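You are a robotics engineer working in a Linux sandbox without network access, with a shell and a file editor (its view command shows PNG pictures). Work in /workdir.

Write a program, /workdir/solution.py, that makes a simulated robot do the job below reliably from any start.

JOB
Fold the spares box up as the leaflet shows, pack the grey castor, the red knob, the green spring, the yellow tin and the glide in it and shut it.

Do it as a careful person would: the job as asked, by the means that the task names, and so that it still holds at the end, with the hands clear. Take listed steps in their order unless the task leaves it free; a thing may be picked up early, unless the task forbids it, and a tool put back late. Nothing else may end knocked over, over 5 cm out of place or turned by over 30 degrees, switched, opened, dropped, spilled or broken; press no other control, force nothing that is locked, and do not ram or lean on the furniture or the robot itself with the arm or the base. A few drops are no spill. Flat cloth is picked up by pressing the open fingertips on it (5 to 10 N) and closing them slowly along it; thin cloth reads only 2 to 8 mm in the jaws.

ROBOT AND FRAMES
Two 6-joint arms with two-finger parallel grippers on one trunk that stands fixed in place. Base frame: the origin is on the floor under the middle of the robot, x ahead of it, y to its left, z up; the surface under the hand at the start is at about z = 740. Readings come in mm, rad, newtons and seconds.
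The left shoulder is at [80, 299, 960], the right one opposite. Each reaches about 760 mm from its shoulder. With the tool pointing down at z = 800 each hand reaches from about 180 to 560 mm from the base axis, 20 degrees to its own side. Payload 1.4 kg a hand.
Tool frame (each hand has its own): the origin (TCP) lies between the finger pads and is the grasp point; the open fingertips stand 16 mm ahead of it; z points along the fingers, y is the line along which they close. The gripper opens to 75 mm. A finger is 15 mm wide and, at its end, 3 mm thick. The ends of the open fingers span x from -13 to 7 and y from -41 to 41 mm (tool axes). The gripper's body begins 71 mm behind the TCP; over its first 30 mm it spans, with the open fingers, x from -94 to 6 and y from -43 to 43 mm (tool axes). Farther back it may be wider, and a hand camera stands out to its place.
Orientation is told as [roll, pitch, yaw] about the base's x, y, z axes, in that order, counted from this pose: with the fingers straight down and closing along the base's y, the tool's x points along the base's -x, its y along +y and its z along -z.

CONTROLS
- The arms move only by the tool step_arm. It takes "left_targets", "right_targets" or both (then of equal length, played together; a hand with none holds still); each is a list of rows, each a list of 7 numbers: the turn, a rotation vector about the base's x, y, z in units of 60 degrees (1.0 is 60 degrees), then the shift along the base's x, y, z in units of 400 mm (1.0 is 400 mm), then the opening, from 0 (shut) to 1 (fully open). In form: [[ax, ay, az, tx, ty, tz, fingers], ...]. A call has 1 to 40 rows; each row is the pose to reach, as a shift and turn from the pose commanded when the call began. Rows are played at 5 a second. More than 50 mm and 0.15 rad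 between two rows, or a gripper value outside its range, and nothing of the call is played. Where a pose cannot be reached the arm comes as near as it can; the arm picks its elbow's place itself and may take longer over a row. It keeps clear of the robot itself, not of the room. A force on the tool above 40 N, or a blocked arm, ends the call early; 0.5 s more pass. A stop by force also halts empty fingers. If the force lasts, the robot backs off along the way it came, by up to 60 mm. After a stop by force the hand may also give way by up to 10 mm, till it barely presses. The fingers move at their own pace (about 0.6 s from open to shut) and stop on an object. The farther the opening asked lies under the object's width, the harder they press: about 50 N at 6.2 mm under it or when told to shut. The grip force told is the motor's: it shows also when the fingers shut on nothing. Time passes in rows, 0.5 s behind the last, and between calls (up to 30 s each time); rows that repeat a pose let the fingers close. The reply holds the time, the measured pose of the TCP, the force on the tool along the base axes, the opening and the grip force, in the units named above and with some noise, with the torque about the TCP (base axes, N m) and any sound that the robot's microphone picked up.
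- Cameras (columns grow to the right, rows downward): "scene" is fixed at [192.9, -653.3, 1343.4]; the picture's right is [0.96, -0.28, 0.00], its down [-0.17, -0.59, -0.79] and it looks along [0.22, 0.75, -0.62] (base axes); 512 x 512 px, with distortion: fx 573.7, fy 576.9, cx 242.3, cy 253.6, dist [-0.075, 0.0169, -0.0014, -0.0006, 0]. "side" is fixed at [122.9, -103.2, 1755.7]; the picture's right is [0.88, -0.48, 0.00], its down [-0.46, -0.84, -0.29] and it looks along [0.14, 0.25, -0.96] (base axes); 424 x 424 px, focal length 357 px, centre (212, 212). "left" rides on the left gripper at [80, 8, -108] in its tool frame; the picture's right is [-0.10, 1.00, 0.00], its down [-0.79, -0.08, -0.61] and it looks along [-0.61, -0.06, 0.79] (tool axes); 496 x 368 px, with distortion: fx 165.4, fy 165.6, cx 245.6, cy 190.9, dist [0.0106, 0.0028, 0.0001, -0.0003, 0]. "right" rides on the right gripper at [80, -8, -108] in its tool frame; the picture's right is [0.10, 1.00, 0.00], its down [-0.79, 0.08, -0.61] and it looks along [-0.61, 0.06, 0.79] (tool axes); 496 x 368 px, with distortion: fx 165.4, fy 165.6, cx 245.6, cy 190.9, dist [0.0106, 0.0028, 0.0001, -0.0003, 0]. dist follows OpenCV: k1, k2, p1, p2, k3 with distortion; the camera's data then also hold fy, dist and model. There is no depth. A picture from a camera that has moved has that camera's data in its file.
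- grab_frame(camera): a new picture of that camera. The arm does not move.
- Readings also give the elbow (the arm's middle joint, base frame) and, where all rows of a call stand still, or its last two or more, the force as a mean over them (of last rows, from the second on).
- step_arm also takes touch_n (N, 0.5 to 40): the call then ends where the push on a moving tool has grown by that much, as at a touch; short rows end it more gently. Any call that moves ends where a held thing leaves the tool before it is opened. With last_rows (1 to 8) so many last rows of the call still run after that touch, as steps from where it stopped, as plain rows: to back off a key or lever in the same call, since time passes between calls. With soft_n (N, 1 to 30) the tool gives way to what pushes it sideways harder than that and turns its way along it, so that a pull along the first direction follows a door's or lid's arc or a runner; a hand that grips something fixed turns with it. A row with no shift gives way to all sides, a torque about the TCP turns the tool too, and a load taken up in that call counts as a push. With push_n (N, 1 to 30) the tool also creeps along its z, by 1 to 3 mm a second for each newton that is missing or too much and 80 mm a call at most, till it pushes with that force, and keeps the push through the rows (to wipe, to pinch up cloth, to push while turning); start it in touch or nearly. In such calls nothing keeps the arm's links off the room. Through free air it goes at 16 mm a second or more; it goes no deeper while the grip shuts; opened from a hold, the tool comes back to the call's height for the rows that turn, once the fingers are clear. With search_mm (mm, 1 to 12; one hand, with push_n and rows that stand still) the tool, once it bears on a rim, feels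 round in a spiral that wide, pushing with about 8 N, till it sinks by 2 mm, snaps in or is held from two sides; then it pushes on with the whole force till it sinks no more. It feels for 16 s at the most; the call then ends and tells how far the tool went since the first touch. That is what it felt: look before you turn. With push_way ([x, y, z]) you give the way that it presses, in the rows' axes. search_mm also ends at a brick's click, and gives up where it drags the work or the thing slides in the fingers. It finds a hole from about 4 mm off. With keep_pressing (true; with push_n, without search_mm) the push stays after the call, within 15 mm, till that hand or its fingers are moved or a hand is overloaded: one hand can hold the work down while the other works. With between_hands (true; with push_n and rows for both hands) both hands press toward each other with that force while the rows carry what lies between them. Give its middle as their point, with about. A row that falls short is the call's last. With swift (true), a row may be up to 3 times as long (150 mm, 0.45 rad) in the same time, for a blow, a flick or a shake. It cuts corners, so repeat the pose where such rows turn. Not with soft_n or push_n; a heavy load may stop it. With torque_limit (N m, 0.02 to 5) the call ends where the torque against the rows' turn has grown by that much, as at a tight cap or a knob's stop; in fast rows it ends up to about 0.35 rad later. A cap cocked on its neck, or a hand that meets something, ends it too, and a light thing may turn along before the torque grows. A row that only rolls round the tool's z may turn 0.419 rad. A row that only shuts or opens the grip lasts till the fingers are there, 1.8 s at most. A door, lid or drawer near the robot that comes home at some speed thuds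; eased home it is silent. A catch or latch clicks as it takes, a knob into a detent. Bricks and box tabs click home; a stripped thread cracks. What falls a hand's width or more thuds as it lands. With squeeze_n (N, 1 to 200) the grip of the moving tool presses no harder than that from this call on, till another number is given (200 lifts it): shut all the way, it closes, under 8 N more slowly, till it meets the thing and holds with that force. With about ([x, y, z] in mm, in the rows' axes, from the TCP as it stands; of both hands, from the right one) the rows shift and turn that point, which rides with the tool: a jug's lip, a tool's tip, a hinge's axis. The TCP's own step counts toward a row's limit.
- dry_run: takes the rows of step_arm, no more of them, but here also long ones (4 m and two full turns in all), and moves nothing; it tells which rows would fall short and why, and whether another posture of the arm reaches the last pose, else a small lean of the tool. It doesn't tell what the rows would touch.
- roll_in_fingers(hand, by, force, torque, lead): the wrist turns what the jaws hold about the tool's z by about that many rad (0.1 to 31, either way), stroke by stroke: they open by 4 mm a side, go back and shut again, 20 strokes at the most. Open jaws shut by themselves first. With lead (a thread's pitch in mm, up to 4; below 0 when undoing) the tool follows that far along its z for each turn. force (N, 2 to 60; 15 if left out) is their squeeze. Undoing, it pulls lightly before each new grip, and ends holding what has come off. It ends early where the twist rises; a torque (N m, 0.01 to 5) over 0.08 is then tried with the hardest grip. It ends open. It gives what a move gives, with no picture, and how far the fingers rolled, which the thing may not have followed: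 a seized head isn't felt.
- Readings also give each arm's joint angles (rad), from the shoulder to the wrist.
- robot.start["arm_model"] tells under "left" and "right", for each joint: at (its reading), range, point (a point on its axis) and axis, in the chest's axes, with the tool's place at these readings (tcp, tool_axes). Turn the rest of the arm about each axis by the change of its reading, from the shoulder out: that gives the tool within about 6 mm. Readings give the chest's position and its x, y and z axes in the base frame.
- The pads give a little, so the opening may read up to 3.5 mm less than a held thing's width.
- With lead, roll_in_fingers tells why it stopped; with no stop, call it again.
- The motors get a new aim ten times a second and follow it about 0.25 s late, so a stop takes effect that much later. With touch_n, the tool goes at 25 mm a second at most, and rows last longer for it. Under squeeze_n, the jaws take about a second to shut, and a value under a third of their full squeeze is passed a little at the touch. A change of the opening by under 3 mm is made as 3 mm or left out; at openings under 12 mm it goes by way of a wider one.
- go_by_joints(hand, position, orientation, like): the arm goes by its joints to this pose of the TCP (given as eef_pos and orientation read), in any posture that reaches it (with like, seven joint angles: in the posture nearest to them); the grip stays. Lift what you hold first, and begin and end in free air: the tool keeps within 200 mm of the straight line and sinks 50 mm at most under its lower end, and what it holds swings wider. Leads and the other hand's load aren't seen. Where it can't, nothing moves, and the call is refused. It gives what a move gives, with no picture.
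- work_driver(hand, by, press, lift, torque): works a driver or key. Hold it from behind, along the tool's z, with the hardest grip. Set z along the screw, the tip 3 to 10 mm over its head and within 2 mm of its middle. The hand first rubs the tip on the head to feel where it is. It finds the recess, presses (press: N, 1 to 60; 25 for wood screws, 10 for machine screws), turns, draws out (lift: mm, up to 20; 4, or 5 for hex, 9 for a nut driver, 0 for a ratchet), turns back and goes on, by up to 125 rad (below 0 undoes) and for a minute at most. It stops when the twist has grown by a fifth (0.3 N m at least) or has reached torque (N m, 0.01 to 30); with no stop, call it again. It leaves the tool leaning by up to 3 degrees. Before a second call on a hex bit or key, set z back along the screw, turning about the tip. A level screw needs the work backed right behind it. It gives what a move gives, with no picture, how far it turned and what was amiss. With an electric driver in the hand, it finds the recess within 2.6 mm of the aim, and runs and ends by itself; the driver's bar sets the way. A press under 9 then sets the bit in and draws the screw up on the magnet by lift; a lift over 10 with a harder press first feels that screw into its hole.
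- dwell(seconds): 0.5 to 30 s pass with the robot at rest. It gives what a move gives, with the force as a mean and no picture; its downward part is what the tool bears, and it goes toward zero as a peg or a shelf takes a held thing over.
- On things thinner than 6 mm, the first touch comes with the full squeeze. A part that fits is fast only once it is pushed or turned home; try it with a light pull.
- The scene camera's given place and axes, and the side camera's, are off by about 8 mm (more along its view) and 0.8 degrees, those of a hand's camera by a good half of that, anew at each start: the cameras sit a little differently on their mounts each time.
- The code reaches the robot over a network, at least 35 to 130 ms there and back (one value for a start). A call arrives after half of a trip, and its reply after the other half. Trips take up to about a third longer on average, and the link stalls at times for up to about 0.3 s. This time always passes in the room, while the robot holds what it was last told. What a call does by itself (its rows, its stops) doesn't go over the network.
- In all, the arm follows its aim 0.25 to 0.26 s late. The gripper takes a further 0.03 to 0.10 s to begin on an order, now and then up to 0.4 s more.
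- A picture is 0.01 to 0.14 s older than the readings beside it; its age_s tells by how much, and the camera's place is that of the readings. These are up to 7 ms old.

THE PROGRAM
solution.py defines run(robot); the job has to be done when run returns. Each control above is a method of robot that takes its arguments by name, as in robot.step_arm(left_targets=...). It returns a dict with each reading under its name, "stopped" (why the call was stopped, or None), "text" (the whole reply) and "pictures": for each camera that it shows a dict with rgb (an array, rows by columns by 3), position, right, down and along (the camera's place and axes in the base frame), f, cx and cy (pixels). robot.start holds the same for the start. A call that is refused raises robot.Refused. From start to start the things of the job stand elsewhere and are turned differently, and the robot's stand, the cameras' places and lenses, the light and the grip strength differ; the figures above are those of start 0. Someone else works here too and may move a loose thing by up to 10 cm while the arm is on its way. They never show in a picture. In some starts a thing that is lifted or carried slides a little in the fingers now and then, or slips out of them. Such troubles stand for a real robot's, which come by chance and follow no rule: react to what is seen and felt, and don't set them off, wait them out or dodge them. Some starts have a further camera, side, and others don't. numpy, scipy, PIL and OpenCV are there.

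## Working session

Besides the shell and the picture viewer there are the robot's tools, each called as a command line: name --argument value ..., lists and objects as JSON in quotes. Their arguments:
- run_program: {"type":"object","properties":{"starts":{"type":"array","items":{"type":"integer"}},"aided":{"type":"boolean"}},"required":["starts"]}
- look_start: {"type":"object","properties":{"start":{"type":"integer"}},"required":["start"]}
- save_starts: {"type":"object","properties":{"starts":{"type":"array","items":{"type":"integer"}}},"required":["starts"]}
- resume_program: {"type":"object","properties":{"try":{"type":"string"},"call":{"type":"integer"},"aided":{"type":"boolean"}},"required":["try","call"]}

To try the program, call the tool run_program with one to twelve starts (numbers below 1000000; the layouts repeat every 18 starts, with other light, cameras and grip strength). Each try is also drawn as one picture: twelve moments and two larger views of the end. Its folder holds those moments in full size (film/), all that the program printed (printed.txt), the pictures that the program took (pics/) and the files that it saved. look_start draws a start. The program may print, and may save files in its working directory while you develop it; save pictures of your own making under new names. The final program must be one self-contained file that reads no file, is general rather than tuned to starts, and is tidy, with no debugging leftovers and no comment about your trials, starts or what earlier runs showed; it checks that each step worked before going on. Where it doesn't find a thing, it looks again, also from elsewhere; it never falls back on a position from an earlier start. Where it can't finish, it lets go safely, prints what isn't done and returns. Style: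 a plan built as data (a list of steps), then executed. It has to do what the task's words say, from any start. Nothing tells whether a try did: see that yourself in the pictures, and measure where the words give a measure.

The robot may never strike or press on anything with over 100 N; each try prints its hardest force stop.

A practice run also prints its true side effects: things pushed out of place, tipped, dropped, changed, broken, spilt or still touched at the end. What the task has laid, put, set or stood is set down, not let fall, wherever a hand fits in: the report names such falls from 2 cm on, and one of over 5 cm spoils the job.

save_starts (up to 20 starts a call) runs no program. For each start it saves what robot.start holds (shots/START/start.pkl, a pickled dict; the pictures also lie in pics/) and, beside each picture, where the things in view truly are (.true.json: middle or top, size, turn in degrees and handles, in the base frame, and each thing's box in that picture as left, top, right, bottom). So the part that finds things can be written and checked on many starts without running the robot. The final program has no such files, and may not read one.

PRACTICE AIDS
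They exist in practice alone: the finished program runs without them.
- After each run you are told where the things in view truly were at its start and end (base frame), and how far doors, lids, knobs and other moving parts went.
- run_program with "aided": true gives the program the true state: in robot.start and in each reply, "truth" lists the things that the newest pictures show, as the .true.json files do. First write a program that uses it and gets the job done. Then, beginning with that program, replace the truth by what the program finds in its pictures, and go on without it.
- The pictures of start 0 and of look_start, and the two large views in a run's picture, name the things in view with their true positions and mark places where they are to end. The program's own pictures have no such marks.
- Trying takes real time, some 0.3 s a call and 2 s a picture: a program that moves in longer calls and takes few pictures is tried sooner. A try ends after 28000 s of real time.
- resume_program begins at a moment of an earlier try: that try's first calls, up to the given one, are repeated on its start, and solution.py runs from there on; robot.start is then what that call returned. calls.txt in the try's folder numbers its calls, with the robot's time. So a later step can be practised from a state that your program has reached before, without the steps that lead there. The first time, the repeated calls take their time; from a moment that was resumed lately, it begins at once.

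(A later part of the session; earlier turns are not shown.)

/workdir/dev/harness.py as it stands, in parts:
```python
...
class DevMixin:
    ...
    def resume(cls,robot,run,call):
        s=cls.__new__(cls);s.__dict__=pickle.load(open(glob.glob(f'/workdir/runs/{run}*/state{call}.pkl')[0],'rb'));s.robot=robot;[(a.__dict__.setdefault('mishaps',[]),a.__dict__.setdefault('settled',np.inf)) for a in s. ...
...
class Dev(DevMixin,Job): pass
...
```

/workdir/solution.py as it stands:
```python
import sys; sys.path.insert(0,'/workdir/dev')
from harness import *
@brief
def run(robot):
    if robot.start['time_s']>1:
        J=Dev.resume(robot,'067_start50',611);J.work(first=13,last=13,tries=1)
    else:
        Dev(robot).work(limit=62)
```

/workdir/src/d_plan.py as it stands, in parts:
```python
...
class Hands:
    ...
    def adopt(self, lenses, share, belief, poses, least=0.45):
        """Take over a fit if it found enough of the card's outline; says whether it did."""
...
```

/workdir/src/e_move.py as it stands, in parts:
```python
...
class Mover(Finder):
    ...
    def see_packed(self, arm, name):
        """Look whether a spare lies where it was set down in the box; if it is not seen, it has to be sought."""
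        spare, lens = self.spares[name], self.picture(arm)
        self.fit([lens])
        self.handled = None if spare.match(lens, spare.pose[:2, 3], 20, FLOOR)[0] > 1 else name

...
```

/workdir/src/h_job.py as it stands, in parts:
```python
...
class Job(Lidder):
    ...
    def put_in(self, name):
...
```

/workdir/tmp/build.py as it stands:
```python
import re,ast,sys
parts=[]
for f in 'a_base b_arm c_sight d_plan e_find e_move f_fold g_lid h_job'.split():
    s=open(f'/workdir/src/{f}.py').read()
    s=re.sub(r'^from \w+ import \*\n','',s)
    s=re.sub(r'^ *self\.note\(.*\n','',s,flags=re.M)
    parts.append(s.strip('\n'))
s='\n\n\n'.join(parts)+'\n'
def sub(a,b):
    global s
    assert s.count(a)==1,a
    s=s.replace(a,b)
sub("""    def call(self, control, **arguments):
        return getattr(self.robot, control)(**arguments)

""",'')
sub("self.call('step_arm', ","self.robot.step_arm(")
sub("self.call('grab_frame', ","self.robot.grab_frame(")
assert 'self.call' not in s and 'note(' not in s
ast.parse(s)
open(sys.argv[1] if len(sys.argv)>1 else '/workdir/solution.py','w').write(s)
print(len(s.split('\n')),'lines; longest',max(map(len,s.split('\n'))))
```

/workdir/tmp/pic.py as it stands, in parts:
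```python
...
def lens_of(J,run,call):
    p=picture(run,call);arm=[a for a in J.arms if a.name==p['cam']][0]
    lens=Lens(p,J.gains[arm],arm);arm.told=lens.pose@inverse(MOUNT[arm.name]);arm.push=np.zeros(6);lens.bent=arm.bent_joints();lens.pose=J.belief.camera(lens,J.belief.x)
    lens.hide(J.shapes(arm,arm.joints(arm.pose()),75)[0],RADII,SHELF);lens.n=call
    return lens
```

```bash
cd /workdir/tmp; export OMP_NUM_THREADS=1; python3 - <<'E'
from pic import *
run='074_start100'
J=Dev.resume(None,run,631);J.echo='only';J.adopt=lambda *a,**k:Job.adopt(J,*a,**k)
lens=lens_of(J,run,634);J.picture=lambda arm:lens;J.views=lambda v:[lens]
for n in J.spares:
    Job.see_packed(J,lens.arm,n);print(n,J.handled)
for n in list(J.spares):
    J.packed.remove(n);J.handled=n;p=J.spares[n].pose;print(n,J.put_in(n),J.handled,gap(p,J.spares[n].pose))
E
python3 build.py; cd ..; python3 -c "import solution; print(len(solution.PLAN))"; grep -n "#" solution.py | cut -c1-150
```

```text
grey castor None
red knob None
green spring None
yellow tin None
glide None
grey castor True None (np.float64(0.0), np.float64(0.0))
red knob True None (np.float64(0.0), np.float64(0.0))
green spring True None (np.float64(0.0), np.float64(0.0))
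yellow tin True None (np.float64(0.0), np.float64(0.0))
glide True None (np.float64(0.0), np.float64(0.0))
2599 lines; longest 120
14
31:# ---------------------------------------------------------------- geometry
121:# ---------------------------------------------------------------- the blank
123:HALF = 1.5   # half the thickness of the card
124:WALL = 53.0  # from the crease at a wall's foot to the one at its top
210:    ears = np.interp(angle, [130, 150], [0, 230]) if name.endswith('side') else 0  # their roots meet the walls
221:# ---------------------------------------------------------------- the arms
226:STIFFNESS = np.array([75, 72, 75, 21, 18, 15.0])      # N m / rad of the servos
227:DRAG = np.array([3.5, 10, 7, 5, 6, 6]) * 1e-3         # rad by which friction makes a joint trail
228:FLEX = np.array([1, 1.2, 0.5, 5, 7, 3]) * 1e-3        # rad / N m that the encoders do not see
229:PLAY = np.array([2.6, 0.6, 0, 0, 1, 0.7]) * 1e-3      # rad of backlash
465:# ---------------------------------------------------------------- seeing the card
641:            # the wrist's errors turn the tool about the TCP, so they come with a shift of the foot
735:# ---------------------------------------------------------------- choosing and making moves
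738:SHOULDER = 62  # radius of an arm's foot on the shelf
751:    folds: dict = field(default_factory=dict)   # creases that the stroke has bent by then
752:    touches: tuple = ()                         # panels or spares that the pads may touch
753:    box: np.ndarray = None                      # where the stroke has dragged the box by then
754:    grip: float = 0.0                           # how far under `opening` the jaws are asked to go
757:    cost: np.ndarray = 0.0                      # how little each option is liked
768:    mismatch: callable = None  # of a hold: how badly each row suits the working hand's option
1027:# ---------------------------------------------------------------- finding things on the table
1032:LIKENESS, LIKENESS_IN_BOX = 0.45, 0.28  # the least match at which a spare counts as seen
1134:    balls: list               # (x, y, radius) of upright cylinders that hold it
1137:    period: float = 0.0       # the turn in degrees after which it looks the same; 0 if it is round
1138:    grips: tuple = ()         # the hand's yaws on it that give a good hold, if it is not round
1140:    relayed: bool = False     # whether it was brought nearer for packing
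1141:    stuck: bool = False       # whether no way was found to set it aside
1370:# ---------------------------------------------------------------- holding, sliding and carrying
1374:INSIDE = np.array([[-80, -52], [80, 63]])  # the part of the floor that wings and flap leave free
1376:             'yellow tin': (37 * s, 34, 0), 'glide': (-55 * s, -27, 0)} for s in (1, -1)]  # x, y and turn in the box
1378:HANDY = np.array([405, -15])               # where the arms get at all sides of the box
1578:        return strokes(twin) + max(self.first_edge + 50 - goal[0], 0) / 20  # the base stays where table was seen
1825:# ---------------------------------------------------------------- folding
1829:OVERLAP = 12  # by which the fingertips reach past the edge of a panel that they push
2091:            if front > 35 and inner > 48:  # the inner wall lies hooked over the ears
2173:# ---------------------------------------------------------------- the lid
2175:SPAN = 72  # opening with which one finger bears on the lid and the other reaches behind the back wall
2265:                way = hinge[:3, 3] - point  # a push straight at the lid's crease leaves the lid where it is
2353:# ---------------------------------------------------------------- the job
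2475:        if self.angle('back') < min(before + 8, 35):  # an ear that has swung out blocks the wall
```

run_program --starts '[108,110,112,113,114,115,116,119,121,122,123,125]'

```text
start 108: the program ran to its end; ended at 1550 s after 614 calls; force stops 1, the hardest at 40 N; side effects: none; picture: runs/075_start108/film.png
truly, at the start (base frame, mm): spares box middle [341.0, 47.0, 741.0], turned -12.0 degrees; grey castor middle [250.0, -250.0, 760.0], turned -85.0 degrees; spares box inside top [341.0, 48.0, 743.0], turned -12.0 degrees; red knob middle [332.0, -204.0, 756.0], turned -166.0 degrees; green spring middle [482.0, -152.0, 753.0], turned -127.0 degrees; yellow tin middle [367.0, 466.0, 751.0], turned -59.0 degrees; glide middle [216.0, 402.0, 760.0], turned -35.0 degrees; spares box wall top middle [314.0, -84.0, 741.0], turned to -0.0 degrees (shut 90.0, open 0.0); spares box front wall middle [320.0, -55.0, 741.0], turned to -0.0 degrees (shut 90.0, open 0.0); spares box lid middle [382.0, 244.0, 741.0], turned to 0.0 degrees (shut 90.0, open 0.0); spares box inner wall middle [308.0, -113.0, 741.0], turned to -0.0 degrees (shut 90.0, open 0.0); spares box back wall middle [362.0, 148.0, 741.0], turned to -0.0 degrees (shut 90.0, open 0.0); spares box left front ear middle [200.0, -29.0, 741.0], turned to -0.0 degrees (shut 90.0, open 0.0); spares box left lid wing middle [273.0, 270.0, 741.0], turned to 0.0 degrees (shut 90.0, open 0.0); spares box left back ear middle [242.0, 172.0, 741.0], turned to 0.0 degrees (shut 90.0, open 0.0); spares box left side middle [221.0, 72.0, 741.0], turned to 0.0 degrees (shut 90.0, open 0.0)
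truly, at the end (base frame, mm): spares box middle [396.0, -37.0, 741.0], turned -6.0 degrees; grey castor middle [354.0, 4.0, 763.0], turned 27.0 degrees; spares box inside top [396.0, -35.0, 743.0], turned -6.0 degrees; red knob middle [388.0, -69.0, 759.0], turned -141.0 degrees; green spring middle [444.0, -75.0, 756.0], turned 84.0 degrees; yellow tin middle [437.0, -2.0, 754.0], turned -26.0 degrees; spares box wall top middle [388.0, -110.0, 795.0], turned to 89.6 degrees (shut 90.0, open 0.0); spares box left front ear middle [321.0, -102.0, 768.0], turned to 89.6 degrees (shut 90.0, open 0.0); spares box front wall middle [387.0, -113.0, 768.0], turned to 89.5 degrees (shut 90.0, open 0.0); spares box inner wall middle [388.0, -106.0, 768.0], turned to 89.6 degrees (shut 90.0, open 0.0); spares box lid flap middle [389.0, -102.0, 766.0], turned to 84.9 degrees (shut 90.0, open 0.0); spares box right front ear middle [454.0, -117.0, 768.0], turned to 89.6 degrees (shut 90.0, open 0.0); spares box left back ear middle [337.0, 44.0, 768.0], turned to 89.5 degrees (shut 90.0, open 0.0); spares box left side middle [300.0, -26.0, 768.0], turned to 89.9 degrees (shut 90.0, open 0.0); spares box lid middle [397.0, -30.0, 791.0], turned to 94.9 degrees (shut 90.0, open 0.0); spares box left lid wing middle [305.0, -22.0, 771.0], turned to 88.9 degrees (shut 90.0, open 0.0)
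truly, parts that move: spares box wall top turns from 90 (shut) to 0 (open) degrees: -0 at the start, -0 to 98.1 on the way, 89.6 at the end; spares box front wall turns from 90 (shut) to 0 (open) degrees: -0 at the start, -0.2 to 90.5 on the way, 89.5 at the end; spares box lid turns from 90 (shut) to 0 (open) degrees: 0 at the start, -0.6 to 94.9 on the way, 94.9 at the end; spares box inner wall turns from 90 (shut) to 0 (open) degrees: -0 at the start, -0.5 to 109.6 on the way, 89.6 at the end; spares box back wall turns from 90 (shut) to 0 (open) degrees: -0 at the start, -2.3 to 90.5 on the way, 87.8 at the end; spares box left front ear turns from 90 (shut) to 0 (open) degrees: -0 at the start, -74.5 to 162.2 on the way, 89.6 at the end; spares box left lid wing turns from 90 (shut) to 0 (open) degrees: 0 at the start, 0 to 172 on the way, 88.9 at the end; spares box left back ear turns from 90 (shut) to 0 (open) degrees: 0 at the start, -75.7 to 162.4 on the way, 89.5 at the end
fold the wings up: a move was cut short: stopped in row 4 (left hand): the force on the tool passed its limit at 40 N (the readings are from after the stop); the commanded pose is now the measured one

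start 110: the program ran to its end; ended at 1460 s after 609 calls; force stops 1, the hardest at 40 N; side effects: none; picture: runs/075_start110/film.png
truly, at the start (base frame, mm): spares box middle [325.0, -40.0, 741.0], turned -9.0 degrees; grey castor middle [250.0, -300.0, 760.0], turned -85.0 degrees; spares box inside top [326.0, -38.0, 743.0], turned -9.0 degrees; red knob middle [572.0, -263.0, 756.0], turned 151.0 degrees; green spring middle [371.0, -361.0, 753.0], turned -121.0 degrees; yellow tin middle [385.0, 403.0, 751.0], turned -176.0 degrees; glide middle [449.0, 325.0, 760.0], turned -148.0 degrees; grey castor wheels middle [227.0, -302.0, 760.0], turned to -0.0 degrees (shut 0.0, open 360.0); spares box lid flap middle [370.0, 252.0, 741.0], turned to 0.0 degrees (shut 90.0, open 0.0); spares box left lid wing middle [245.0, 179.0, 741.0], turned to 0.0 degrees (shut 90.0, open 0.0); spares box lid middle [356.0, 159.0, 741.0], turned to 0.0 degrees (shut 90.0, open 0.0); spares box inner wall middle [301.0, -200.0, 741.0], turned to -0.0 degrees (shut 90.0, open 0.0); spares box wall top middle [306.0, -171.0, 741.0], turned to -0.0 degrees (shut 90.0, open 0.0); spares box right lid wing middle [467.0, 146.0, 741.0], turned to 0.0 degrees (shut 90.0, open 0.0); spares box left back ear middle [219.0, 80.0, 741.0], turned to 0.0 degrees (shut 90.0, open 0.0)
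truly, at the end (base frame, mm): spares box middle [399.0, -75.0, 741.0], turned -2.0 degrees; grey castor middle [354.0, -33.0, 763.0], turned 22.0 degrees; spares box inside top [399.0, -73.0, 743.0], turned -2.0 degrees; red knob middle [392.0, -100.0, 759.0], turned 169.0 degrees; green spring middle [452.0, -95.0, 756.0], turned 53.0 degrees; spares box left front ear middle [330.0, -146.0, 768.0], turned to 89.6 degrees (shut 90.0, open 0.0); spares box wall top middle [397.0, -149.0, 795.0], turned to 90.3 degrees (shut 90.0, open 0.0); spares box front wall middle [397.0, -152.0, 768.0], turned to 89.5 degrees (shut 90.0, open 0.0); spares box inner wall middle [397.0, -145.0, 768.0], turned to 88.9 degrees (shut 90.0, open 0.0); spares box lid flap middle [397.0, -140.0, 766.0], turned to 84.9 degrees (shut 90.0, open 0.0); spares box right front ear middle [464.0, -151.0, 768.0], turned to 89.6 degrees (shut 90.0, open 0.0); spares box left side middle [303.0, -72.0, 768.0], turned to 90.4 degrees (shut 90.0, open 0.0); spares box left lid wing middle [308.0, -67.0, 771.0], turned to 91.5 degrees (shut 90.0, open 0.0); spares box lid middle [399.0, -68.0, 791.0], turned to 94.9 degrees (shut 90.0, open 0.0); grey castor wheels middle [363.0, -54.0, 763.0], turned to -0.3 degrees (shut 0.0, open 360.0); spares box right side middle [496.0, -78.0, 768.0], turned to 89.7 degrees (shut 90.0, open 0.0)
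truly, parts that move: grey castor wheels turns from 0 (shut) to 360 (open) degrees: -0 at the start, -1.1 to 0.1 on the way, -0.3 at the end; spares box lid flap turns from 90 (shut) to 0 (open) degrees: 0 at the start, 0 to 134.8 on the way, 84.9 at the end; spares box left lid wing turns from 90 (shut) to 0 (open) degrees: 0 at the start, 0 to 172 on the way, 91.5 at the end; spares box lid turns from 90 (shut) to 0 (open) degrees: 0 at the start, -0.8 to 94.9 on the way, 94.9 at the end; spares box inner wall turns from 90 (shut) to 0 (open) degrees: -0 at the start, -0 to 109.3 on the way, 88.9 at the end; spares box wall top turns from 90 (shut) to 0 (open) degrees: -0 at the start, -0 to 97.7 on the way, 90.3 at the end; spares box right lid wing turns from 90 (shut) to 0 (open) degrees: 0 at the start, 0 to 170.7 on the way, 88.1 at the end; spares box left back ear turns from 90 (shut) to 0 (open) degrees: 0 at the start, -44.3 to 162.6 on the way, 89.5 at the end
fold the wings up: a move was cut short: stopped in row 5 (left hand): the force on the tool passed its limit at 40 N (the readings are from after the stop); the commanded pose is now the measured one

start 112: the program ran to its end; ended at 1424 s after 587 calls; force stops 0; side effects: none; picture: runs/075_start112/film.png
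truly, at the start (base frame, mm): spares box middle [380.0, -38.0, 741.0], turned 2.0 degrees; grey castor middle [300.0, -300.0, 760.0], turned -85.0 degrees; spares box inside top [380.0, -37.0, 743.0], turned 2.0 degrees; red knob middle [263.0, -222.0, 756.0], turned -17.0 degrees; green spring middle [606.0, -134.0, 753.0], turned 162.0 degrees; yellow tin middle [490.0, 369.0, 751.0], turned 37.0 degrees; glide middle [667.0, 225.0, 760.0], turned 63.0 degrees; spares box wall top middle [386.0, -171.0, 741.0], turned to -0.0 degrees (shut 90.0, open 0.0); spares box inner wall middle [387.0, -201.0, 741.0], turned to -0.0 degrees (shut 90.0, open 0.0); spares box front wall middle [384.0, -142.0, 741.0], turned to -0.0 degrees (shut 90.0, open 0.0); spares box left front ear middle [262.0, -146.0, 741.0], turned to -0.0 degrees (shut 90.0, open 0.0); grey castor wheels middle [277.0, -302.0, 760.0], turned to -0.0 degrees (shut 0.0, open 360.0); spares box left side middle [257.0, -43.0, 741.0], turned to 0.0 degrees (shut 90.0, open 0.0); spares box right front ear middle [507.0, -136.0, 741.0], turned to -0.0 degrees (shut 90.0, open 0.0); spares box left back ear middle [254.0, 59.0, 741.0], turned to 0.0 degrees (shut 90.0, open 0.0); spares box left lid wing middle [260.0, 162.0, 741.0], turned to 0.0 degrees (shut 90.0, open 0.0)
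truly, at the end (base frame, mm): spares box middle [400.0, -30.0, 741.0], turned 7.0 degrees; grey castor middle [349.0, 7.0, 763.0], turned 29.0 degrees; spares box inside top [399.0, -29.0, 743.0], turned 7.0 degrees; red knob middle [399.0, -60.0, 759.0], turned 80.0 degrees; green spring middle [459.0, -55.0, 756.0], turned 77.0 degrees; yellow tin middle [430.0, 10.0, 754.0], turned 85.0 degrees; glide middle [348.0, -55.0, 763.0], turned -64.0 degrees; spares box left front ear middle [342.0, -112.0, 768.0], turned to 89.6 degrees (shut 90.0, open 0.0); spares box wall top middle [409.0, -103.0, 795.0], turned to 89.0 degrees (shut 90.0, open 0.0); spares box front wall middle [409.0, -106.0, 768.0], turned to 89.5 degrees (shut 90.0, open 0.0); spares box inner wall middle [408.0, -99.0, 769.0], turned to 90.3 degrees (shut 90.0, open 0.0); spares box lid flap middle [408.0, -95.0, 766.0], turned to 84.9 degrees (shut 90.0, open 0.0); spares box left side middle [304.0, -42.0, 768.0], turned to 89.7 degrees (shut 90.0, open 0.0); spares box right front ear middle [476.0, -95.0, 768.0], turned to 89.6 degrees (shut 90.0, open 0.0); spares box left lid wing middle [308.0, -37.0, 771.0], turned to 89.6 degrees (shut 90.0, open 0.0); spares box left back ear middle [324.0, 34.0, 768.0], turned to 89.5 degrees (shut 90.0, open 0.0)
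truly, parts that move: spares box wall top turns from 90 (shut) to 0 (open) degrees: -0 at the start, -0 to 97.6 on the way, 89 at the end; spares box inner wall turns from 90 (shut) to 0 (open) degrees: -0 at the start, -0.1 to 109.9 on the way, 90.3 at the end; spares box front wall turns from 90 (shut) to 0 (open) degrees: -0 at the start, -0.1 to 90.5 on the way, 89.5 at the end; spares box left front ear turns from 90 (shut) to 0 (open) degrees: -0 at the start, -76.9 to 162.6 on the way, 89.6 at the end; grey castor wheels turns from 0 (shut) to 360 (open) degrees: -0 at the start, -0 to 8.2 on the way, 7.5 at the end; spares box left side turns from 90 (shut) to 0 (open) degrees: 0 at the start, 0 to 160.8 on the way, 89.7 at the end; spares box right front ear turns from 90 (shut) to 0 (open) degrees: -0 at the start, -11.9 to 160 on the way, 89.6 at the end; spares box left back ear turns from 90 (shut) to 0 (open) degrees: 0 at the start, -74 to 161.9 on the way, 89.5 at the end

start 113: the program ran to its end; ended at 1071 s after 435 calls; force stops 2, the hardest at 40 N; side effects: none; picture: runs/075_start113/film.png
truly, at the start (base frame, mm): spares box middle [323.0, -19.0, 741.0], turned -24.0 degrees; grey castor middle [250.0, -300.0, 760.0], turned -85.0 degrees; spares box inside top [324.0, -18.0, 743.0], turned -24.0 degrees; red knob middle [461.0, -288.0, 756.0], turned 29.0 degrees; green spring middle [491.0, -110.0, 753.0], turned 142.0 degrees; yellow tin middle [203.0, 360.0, 751.0], turned -122.0 degrees; glide middle [280.0, 314.0, 760.0], turned 41.0 degrees; spares box right front ear middle [393.0, -163.0, 741.0], turned to -0.0 degrees (shut 90.0, open 0.0); spares box back wall middle [366.0, 75.0, 741.0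], turned to -0.0 degrees (shut 90.0, open 0.0); spares box left back ear middle [253.0, 125.0, 741.0], turned to 0.0 degrees (shut 90.0, open 0.0); spares box lid middle [406.0, 164.0, 741.0], turned to 0.0 degrees (shut 90.0, open 0.0); spares box wall top middle [268.0, -141.0, 741.0], turned to -0.0 degrees (shut 90.0, open 0.0); spares box inner wall middle [256.0, -167.0, 741.0], turned to -0.0 degrees (shut 90.0, open 0.0); spares box left side middle [211.0, 31.0, 741.0], turned to 0.0 degrees (shut 90.0, open 0.0); spares box front wall middle [281.0, -113.0, 741.0], turned to -0.0 degrees (shut 90.0, open 0.0); spares box left lid wing middle [305.0, 213.0, 741.0], turned to 0.0 degrees (shut 90.0, open 0.0)
truly, at the end (base frame, mm): spares box middle [389.0, 10.0, 742.0], turned 17.0 degrees; grey castor middle [250.0, -300.0, 760.0], turned -85.0 degrees; spares box inside top [389.0, 12.0, 743.0], turned 17.0 degrees; red knob middle [521.0, -349.0, 756.0], turned 4.0 degrees; green spring middle [357.0, -365.0, 753.0], turned 136.0 degrees; yellow tin middle [203.0, 360.0, 751.0], turned -122.0 degrees; glide middle [274.0, 329.0, 760.0], turned 34.0 degrees; grey castor wheels middle [227.0, -302.0, 760.0], turned to -0.0 degrees (shut 0.0, open 360.0); spares box lid flap middle [305.0, 292.0, 742.0], turned to 0.0 degrees (shut 90.0, open 0.0); spares box lid middle [332.0, 203.0, 741.0], turned to 0.0 degrees (shut 90.0, open 0.0); spares box right lid wing middle [438.0, 238.0, 742.0], turned to 0.2 degrees (shut 90.0, open 0.0); spares box left lid wing middle [223.0, 174.0, 742.0], turned to 0.3 degrees (shut 90.0, open 0.0); spares box back wall middle [360.0, 109.0, 742.0], turned to -0.0 degrees (shut 90.0, open 0.0); spares box left front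 ear middle [346.0, -80.0, 768.0], turned to 89.6 degrees (shut 90.0, open 0.0); spares box right back ear middle [432.0, 102.0, 768.0], turned to 84.2 degrees (shut 90.0, open 0.0); spares box left back ear middle [303.0, 62.0, 768.0], turned to 87.4 degrees (shut 90.0, open 0.0)
truly, parts that move: spares box right front ear turns from 90 (shut) to 0 (open) degrees: -0 at the start, -77.6 to 158.5 on the way, 89.6 at the end; spares box back wall turns from 90 (shut) to 0 (open) degrees: -0 at the start, -1.1 to 4.1 on the way, -0 at the end; spares box left back ear turns from 90 (shut) to 0 (open) degrees: 0 at the start, -75.5 to 162.9 on the way, 87.4 at the end; spares box lid turns from 90 (shut) to 0 (open) degrees: 0 at the start, -0.1 to 0.3 on the way, 0 at the end; spares box wall top turns from 90 (shut) to 0 (open) degrees: -0 at the start, -0 to 98.1 on the way, 90.2 at the end; spares box inner wall turns from 90 (shut) to 0 (open) degrees: -0 at the start, -0 to 110 on the way, 89.1 at the end; spares box left side turns from 90 (shut) to 0 (open) degrees: 0 at the start, 0 to 160.4 on the way, 89.3 at the end; spares box front wall turns from 90 (shut) to 0 (open) degrees: -0 at the start, -0.1 to 90.5 on the way, 89.5 at the end
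turn the four ears in: the box is not where it was
raise the front and roll the inner wall in till its tabs click: a move was cut short: stopped in row 2 (right hand): the force on the tool passed its limit at 40 N (the readings are from after the stop); the commanded pose is now the measured one
raise the front and roll the inner wall in till its tabs click: the fingers do not get down beside the front wall
raise the front and roll the inner wall in till its tabs click: the fingers do not get down beside the front wall
raise the front and roll the inner wall in till its tabs click: a move was cut short: stopped in row 6 (left hand): the force on the tool passed its limit at 40 N (the readings are from after the stop); the commanded pose is now the measured one
raise the front and roll the inner wall in till its tabs click: the fingers do not get down beside the front wall
raise the front and roll the inner wall in till its tabs click: the fingers do not get down beside the front wall
Not done: raise the front and roll the inner wall in till its tabs click; fold the wings up; fold the flap up; raise the back wall; pack the grey castor; pack the red knob; pack the green spring; pack the yellow tin; pack the glide; shut the lid

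start 114: the program ran to its end; ended at 1510 s after 641 calls; force stops 0; side effects: none; picture: runs/075_start114/film.png
truly, at the start (base frame, mm): spares box middle [499.0, -163.0, 741.0], turned -2.0 degrees; grey castor middle [400.0, -400.0, 760.0], turned -85.0 degrees; spares box inside top [499.0, -161.0, 743.0], turned -2.0 degrees; red knob middle [696.0, -206.0, 756.0], turned 164.0 degrees; green spring middle [550.0, -446.0, 753.0], turned -159.0 degrees; yellow tin middle [391.0, 208.0, 751.0], turned -20.0 degrees; glide middle [525.0, 245.0, 760.0], turned -133.0 degrees; spares box left front ear middle [373.0, -261.0, 741.0], turned to -0.0 degrees (shut 90.0, open 0.0); spares box left side middle [376.0, -159.0, 741.0], turned to 0.0 degrees (shut 90.0, open 0.0); spares box left lid wing middle [393.0, 45.0, 741.0], turned to 0.0 degrees (shut 90.0, open 0.0); spares box left back ear middle [379.0, -56.0, 741.0], turned to 0.0 degrees (shut 90.0, open 0.0); spares box front wall middle [496.0, -266.0, 741.0], turned to -0.0 degrees (shut 90.0, open 0.0); grey castor wheels middle [377.0, -402.0, 760.0], turned to -0.0 degrees (shut 0.0, open 360.0); spares box wall top middle [495.0, -296.0, 741.0], turned to -0.0 degrees (shut 90.0, open 0.0); spares box inner wall middle [494.0, -325.0, 741.0], turned to -0.0 degrees (shut 90.0, open 0.0); spares box lid middle [505.0, 39.0, 741.0], turned to 0.0 degrees (shut 90.0, open 0.0)
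truly, at the end (base frame, mm): spares box middle [401.0, -29.0, 741.0], turned 8.0 degrees; grey castor middle [343.0, 6.0, 763.0], turned 44.0 degrees; spares box inside top [400.0, -27.0, 743.0], turned 8.0 degrees; red knob middle [399.0, -63.0, 759.0], turned 141.0 degrees; green spring middle [455.0, -37.0, 756.0], turned 63.0 degrees; yellow tin middle [429.0, 15.0, 754.0], turned 113.0 degrees; spares box left front ear middle [344.0, -111.0, 768.0], turned to 89.6 degrees (shut 90.0, open 0.0); spares box wall top middle [411.0, -102.0, 795.0], turned to 89.8 degrees (shut 90.0, open 0.0); spares box front wall middle [411.0, -105.0, 768.0], turned to 89.5 degrees (shut 90.0, open 0.0); spares box inner wall middle [410.0, -98.0, 768.0], turned to 89.4 degrees (shut 90.0, open 0.0); spares box lid flap middle [410.0, -94.0, 766.0], turned to 84.9 degrees (shut 90.0, open 0.0); spares box left side middle [305.0, -42.0, 768.0], turned to 89.7 degrees (shut 90.0, open 0.0); spares box right front ear middle [477.0, -93.0, 768.0], turned to 89.6 degrees (shut 90.0, open 0.0); spares box left lid wing middle [310.0, -37.0, 771.0], turned to 93.1 degrees (shut 90.0, open 0.0); spares box left back ear middle [324.0, 35.0, 768.0], turned to 89.5 degrees (shut 90.0, open 0.0); spares box back wall middle [390.0, 48.0, 768.0], turned to 87.8 degrees (shut 90.0, open 0.0)
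truly, parts that move: spares box left front ear turns from 90 (shut) to 0 (open) degrees: -0 at the start, -73.2 to 159.8 on the way, 89.6 at the end; spares box left side turns from 90 (shut) to 0 (open) degrees: 0 at the start, 0 to 160.1 on the way, 89.7 at the end; spares box left lid wing turns from 90 (shut) to 0 (open) degrees: 0 at the start, 0 to 172 on the way, 93.1 at the end; spares box left back ear turns from 90 (shut) to 0 (open) degrees: 0 at the start, -73.1 to 162.9 on the way, 89.5 at the end; spares box front wall turns from 90 (shut) to 0 (open) degrees: -0 at the start, -0.1 to 90.6 on the way, 89.5 at the end; grey castor wheels turns from 0 (shut) to 360 (open) degrees: -0 at the start, -0 to 0.7 on the way, 0.3 at the end; spares box wall top turns from 90 (shut) to 0 (open) degrees: -0 at the start, -0 to 98.2 on the way, 89.8 at the end; spares box inner wall turns from 90 (shut) to 0 (open) degrees: -0 at the start, -0.9 to 109.6 on the way, 89.4 at the end

start 115: the program ran to its end; ended at 1380 s after 593 calls; force stops 0; side effects: none; picture: runs/075_start115/film.png
truly, at the start (base frame, mm): spares box middle [409.0, -158.0, 741.0], turned -7.0 degrees; grey castor middle [300.0, -400.0, 760.0], turned -85.0 degrees; spares box inside top [409.0, -156.0, 743.0], turned -7.0 degrees; red knob middle [562.0, -416.0, 756.0], turned -128.0 degrees; green spring middle [490.0, -424.0, 753.0], turned 130.0 degrees; yellow tin middle [308.0, 204.0, 751.0], turned 78.0 degrees; glide middle [447.0, 243.0, 760.0], turned 64.0 degrees; spares box left back ear middle [299.0, -42.0, 741.0], turned to 0.0 degrees (shut 90.0, open 0.0); spares box left lid wing middle [322.0, 58.0, 741.0], turned to 0.0 degrees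 (shut 90.0, open 0.0); spares box left side middle [287.0, -143.0, 741.0], turned to 0.0 degrees (shut 90.0, open 0.0); spares box lid middle [433.0, 42.0, 741.0], turned to 0.0 degrees (shut 90.0, open 0.0); spares box back wall middle [422.0, -56.0, 741.0], turned to -0.0 degrees (shut 90.0, open 0.0); grey castor wheels middle [277.0, -402.0, 760.0], turned to -0.0 degrees (shut 0.0, open 360.0); spares box lid flap middle [444.0, 135.0, 741.0], turned to 0.0 degrees (shut 90.0, open 0.0); spares box left front ear middle [275.0, -245.0, 741.0], turned to -0.0 degrees (shut 90.0, open 0.0); spares box right lid wing middle [545.0, 32.0, 741.0], turned to 0.0 degrees (shut 90.0, open 0.0)
truly, at the end (base frame, mm): spares box middle [397.0, -32.0, 741.0], turned 8.0 degrees; grey castor middle [344.0, 3.0, 763.0], turned 37.0 degrees; spares box inside top [397.0, -30.0, 743.0], turned 8.0 degrees; red knob middle [396.0, -61.0, 759.0], turned 0.0 degrees; green spring middle [452.0, -55.0, 756.0], turned 99.0 degrees; yellow tin middle [426.0, 12.0, 754.0], turned -143.0 degrees; glide middle [344.0, -66.0, 763.0], turned -154.0 degrees; spares box left front ear middle [340.0, -113.0, 768.0], turned to 89.6 degrees (shut 90.0, open 0.0); spares box wall top middle [407.0, -104.0, 795.0], turned to 90.1 degrees (shut 90.0, open 0.0); spares box front wall middle [408.0, -108.0, 768.0], turned to 89.5 degrees (shut 90.0, open 0.0); spares box inner wall middle [407.0, -101.0, 768.0], turned to 89.1 degrees (shut 90.0, open 0.0); spares box lid flap middle [406.0, -96.0, 766.0], turned to 84.9 degrees (shut 90.0, open 0.0); spares box right front ear middle [474.0, -95.0, 768.0], turned to 89.6 degrees (shut 90.0, open 0.0); spares box left side middle [301.0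, -45.0, 768.0], turned to 89.8 degrees (shut 90.0, open 0.0); spares box left lid wing middle [305.0, -39.0, 771.0], turned to 88.4 degrees (shut 90.0, open 0.0); spares box back wall middle [387.0, 45.0, 768.0], turned to 87.8 degrees (shut 90.0, open 0.0)
truly, parts that move: spares box left back ear turns from 90 (shut) to 0 (open) degrees: 0 at the start, -74.4 to 162.1 on the way, 89.5 at the end; spares box left lid wing turns from 90 (shut) to 0 (open) degrees: 0 at the start, 0 to 172 on the way, 88.4 at the end; spares box left side turns from 90 (shut) to 0 (open) degrees: 0 at the start, 0 to 160.6 on the way, 89.8 at the end; spares box lid turns from 90 (shut) to 0 (open) degrees: 0 at the start, -0.9 to 94.9 on the way, 94.9 at the end; spares box back wall turns from 90 (shut) to 0 (open) degrees: -0 at the start, -3.8 to 90.5 on the way, 87.8 at the end; grey castor wheels turns from 0 (shut) to 360 (open) degrees: -0 at the start, -0.9 to 0.1 on the way, -0.9 at the end; spares box lid flap turns from 90 (shut) to 0 (open) degrees: 0 at the start, 0 to 124.8 on the way, 84.9 at the end; spares box left front ear turns from 90 (shut) to 0 (open) degrees: -0 at the start, -74.5 to 162.7 on the way, 89.6 at the end

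start 116: the program ran to its end; ended at 1446 s after 597 calls; force stops 2, the hardest at 43 N; side effects: none; picture: runs/075_start116/film.png
truly, at the start (base frame, mm): spares box middle [444.0, -48.0, 741.0], turned -14.0 degrees; grey castor middle [350.0, -300.0, 760.0], turned -85.0 degrees; spares box inside top [444.0, -46.0, 743.0], turned -14.0 degrees; red knob middle [467.0, -312.0, 756.0], turned 97.0 degrees; green spring middle [652.0, -277.0, 753.0], turned 110.0 degrees; yellow tin middle [555.0, 421.0, 751.0], turned -125.0 degrees; glide middle [413.0, 340.0, 760.0], turned 15.0 degrees; spares box left back ear middle [350.0, 82.0, 741.0], turned to 0.0 degrees (shut 90.0, open 0.0); spares box left lid wing middle [386.0, 178.0, 741.0], turned to 0.0 degrees (shut 90.0, open 0.0); spares box left side middle [325.0, -17.0, 741.0], turned to 0.0 degrees (shut 90.0, open 0.0); spares box back wall middle [469.0, 52.0, 741.0], turned to 0.0 degrees (shut 90.0, open 0.0); spares box lid middle [494.0, 147.0, 741.0], turned to -0.0 degrees (shut 90.0, open 0.0); grey castor wheels middle [327.0, -302.0, 760.0], turned to -0.0 degrees (shut 0.0, open 360.0); spares box lid flap middle [517.0, 238.0, 741.0], turned to 0.0 degrees (shut 90.0, open 0.0); spares box left front ear middle [299.0, -117.0, 741.0], turned to 0.0 degrees (shut 90.0, open 0.0); spares box right lid wing middle [603.0, 123.0, 741.0], turned to -0.0 degrees (shut 90.0, open 0.0)
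truly, at the end (base frame, mm): spares box middle [401.0, -28.0, 741.0], turned 7.0 degrees; spares box inside top [401.0, -26.0, 743.0], turned 7.0 degrees; red knob middle [398.0, -54.0, 759.0], turned -136.0 degrees; yellow tin middle [430.0, 12.0, 754.0], turned -178.0 degrees; glide middle [347.0, -60.0, 763.0], turned 89.0 degrees; spares box left front ear middle [343.0, -109.0, 768.0], turned to 89.6 degrees (shut 90.0, open 0.0); spares box wall top middle [410.0, -101.0, 795.0], turned to 88.9 degrees (shut 90.0, open 0.0); spares box front wall middle [410.0, -104.0, 768.0], turned to 89.5 degrees (shut 90.0, open 0.0); spares box inner wall middle [409.0, -97.0, 769.0], turned to 90.4 degrees (shut 90.0, open 0.0); spares box lid flap middle [409.0, -92.0, 766.0], turned to 84.9 degrees (shut 90.0, open 0.0); spares box left side middle [305.0, -39.0, 768.0], turned to 89.8 degrees (shut 90.0, open 0.0); spares box left lid wing middle [309.0, -34.0, 771.0], turned to 89.4 degrees (shut 90.0, open 0.0); spares box left back ear middle [325.0, 37.0, 768.0], turned to 89.5 degrees (shut 90.0, open 0.0); spares box back wall middle [392.0, 49.0, 768.0], turned to 87.8 degrees (shut 90.0, open 0.0); spares box lid middle [400.0, -21.0, 791.0], turned to 94.9 degrees (shut 90.0, open 0.0); spares box right back ear middle [459.0, 53.0, 768.0], turned to 89.5 degrees (shut 90.0, open 0.0)
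truly, parts that move: spares box left back ear turns from 90 (shut) to 0 (open) degrees: 0 at the start, -74.1 to 162.2 on the way, 89.5 at the end; spares box left lid wing turns from 90 (shut) to 0 (open) degrees: 0 at the start, 0 to 172 on the way, 89.4 at the end; spares box left side turns from 90 (shut) to 0 (open) degrees: 0 at the start, 0 to 160.4 on the way, 89.8 at the end; spares box back wall turns from 90 (shut) to 0 (open) degrees: 0 at the start, -2.5 to 90.5 on the way, 87.8 at the end; spares box lid turns from 90 (shut) to 0 (open) degrees: -0 at the start, -0.4 to 94.9 on the way, 94.9 at the end; grey castor wheels turns from 0 (shut) to 360 (open) degrees: -0 at the start, -0.4 to 0.1 on the way, -0.2 at the end; spares box lid flap turns from 90 (shut) to 0 (open) degrees: 0 at the start, 0 to 126.8 on the way, 84.9 at the end; spares box left front ear turns from 90 (shut) to 0 (open) degrees: 0 at the start, -74.1 to 162 on the way, 89.6 at the end
turn the four ears in: a move was cut short: stopped in row 9 (right hand): the force on the tool passed its limit at 40 N (the readings are from after the stop); the commanded pose is now the measured one
fold the wings up: a move was cut short: stopped in row 12 (left hand): the force on the tool passed its limit at 43 N (the readings are from after the stop); the commanded pose is now the measured one

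start 119: the program ran to its end; ended at 1763 s after 672 calls; force stops 1, the hardest at 40 N; side effects: none; picture: runs/075_start119/film.png
truly, at the start (base frame, mm): spares box middle [344.0, 61.0, 741.0], turned -9.0 degrees; grey castor middle [250.0, -200.0, 760.0], turned -85.0 degrees; spares box inside top [344.0, 63.0, 743.0], turned -9.0 degrees; red knob middle [464.0, -136.0, 756.0], turned 41.0 degrees; green spring middle [344.0, -249.0, 753.0], turned 155.0 degrees; yellow tin middle [313.0, 448.0, 751.0], turned -13.0 degrees; glide middle [220.0, 286.0, 760.0], turned 9.0 degrees; spares box back wall middle [361.0, 163.0, 741.0], turned to -0.0 degrees (shut 90.0, open 0.0); spares box lid middle [377.0, 260.0, 741.0], turned to 0.0 degrees (shut 90.0, open 0.0); spares box right back ear middle [482.0, 142.0, 741.0], turned to 0.0 degrees (shut 90.0, open 0.0); spares box right lid wing middle [488.0, 245.0, 741.0], turned to 0.0 degrees (shut 90.0, open 0.0); spares box left back ear middle [240.0, 183.0, 741.0], turned to 0.0 degrees (shut 90.0, open 0.0); spares box left lid wing middle [267.0, 282.0, 741.0], turned to 0.0 degrees (shut 90.0, open 0.0); spares box wall top middle [322.0, -70.0, 741.0], turned to -0.0 degrees (shut 90.0, open 0.0); spares box inner wall middle [317.0, -99.0, 741.0], turned to -0.0 degrees (shut 90.0, open 0.0); spares box front wall middle [327.0, -40.0, 741.0], turned to -0.0 degrees (shut 90.0, open 0.0)
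truly, at the end (base frame, mm): spares box middle [404.0, -39.0, 741.0], turned -4.0 degrees; grey castor middle [360.0, 3.0, 763.0], turned 24.0 degrees; spares box inside top [404.0, -37.0, 743.0], turned -4.0 degrees; red knob middle [396.0, -64.0, 759.0], turned 152.0 degrees; green spring middle [460.0, -74.0, 756.0], turned 86.0 degrees; yellow tin middle [439.0, -5.0, 754.0], turned 104.0 degrees; spares box wall top middle [399.0, -112.0, 795.0], turned to 90.1 degrees (shut 90.0, open 0.0); spares box left front ear middle [332.0, -108.0, 768.0], turned to 89.6 degrees (shut 90.0, open 0.0); spares box front wall middle [399.0, -116.0, 768.0], turned to 89.5 degrees (shut 90.0, open 0.0); spares box inner wall middle [400.0, -108.0, 768.0], turned to 89.2 degrees (shut 90.0, open 0.0); spares box lid flap middle [400.0, -104.0, 767.0], turned to 85.2 degrees (shut 90.0, open 0.0); spares box right front ear middle [467.0, -116.0, 768.0], turned to 89.6 degrees (shut 90.0, open 0.0); spares box left back ear middle [342.0, 39.0, 768.0], turned to 89.5 degrees (shut 90.0, open 0.0); spares box left side middle [308.0, -33.0, 768.0], turned to 89.7 degrees (shut 90.0, open 0.0); spares box left lid wing middle [313.0, -28.0, 771.0], turned to 89.9 degrees (shut 90.0, open 0.0); spares box lid middle [405.0, -32.0, 792.0], turned to 94.5 degrees (shut 90.0, open 0.0)
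truly, parts that move: spares box back wall turns from 90 (shut) to 0 (open) degrees: -0 at the start, -4.4 to 90.5 on the way, 87.7 at the end; spares box lid turns from 90 (shut) to 0 (open) degrees: 0 at the start, -0.8 to 94.9 on the way, 94.5 at the end; spares box right back ear turns from 90 (shut) to 0 (open) degrees: 0 at the start, -76.7 to 153.7 on the way, 89.5 at the end; spares box right lid wing turns from 90 (shut) to 0 (open) degrees: 0 at the start, 0 to 172 on the way, 88.8 at the end; spares box left back ear turns from 90 (shut) to 0 (open) degrees: 0 at the start, -75.5 to 162.6 on the way, 89.5 at the end; spares box left lid wing turns from 90 (shut) to 0 (open) degrees: 0 at the start, 0 to 172 on the way, 89.9 at the end; spares box wall top turns from 90 (shut) to 0 (open) degrees: -0 at the start, -0 to 97.7 on the way, 90.1 at the end; spares box inner wall turns from 90 (shut) to 0 (open) degrees: -0 at the start, -0 to 104.6 on the way, 89.2 at the end
turn the four ears in: no room for the hands
fold the wings up: a move was cut short: stopped in row 5 (left hand): the force on the tool passed its limit at 40 N (the readings are from after the stop); the commanded pose is now the measured one

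start 121: the program ran to its end; ended at 1464 s after 615 calls; force stops 0; side effects: none; picture: runs/075_start121/film.png
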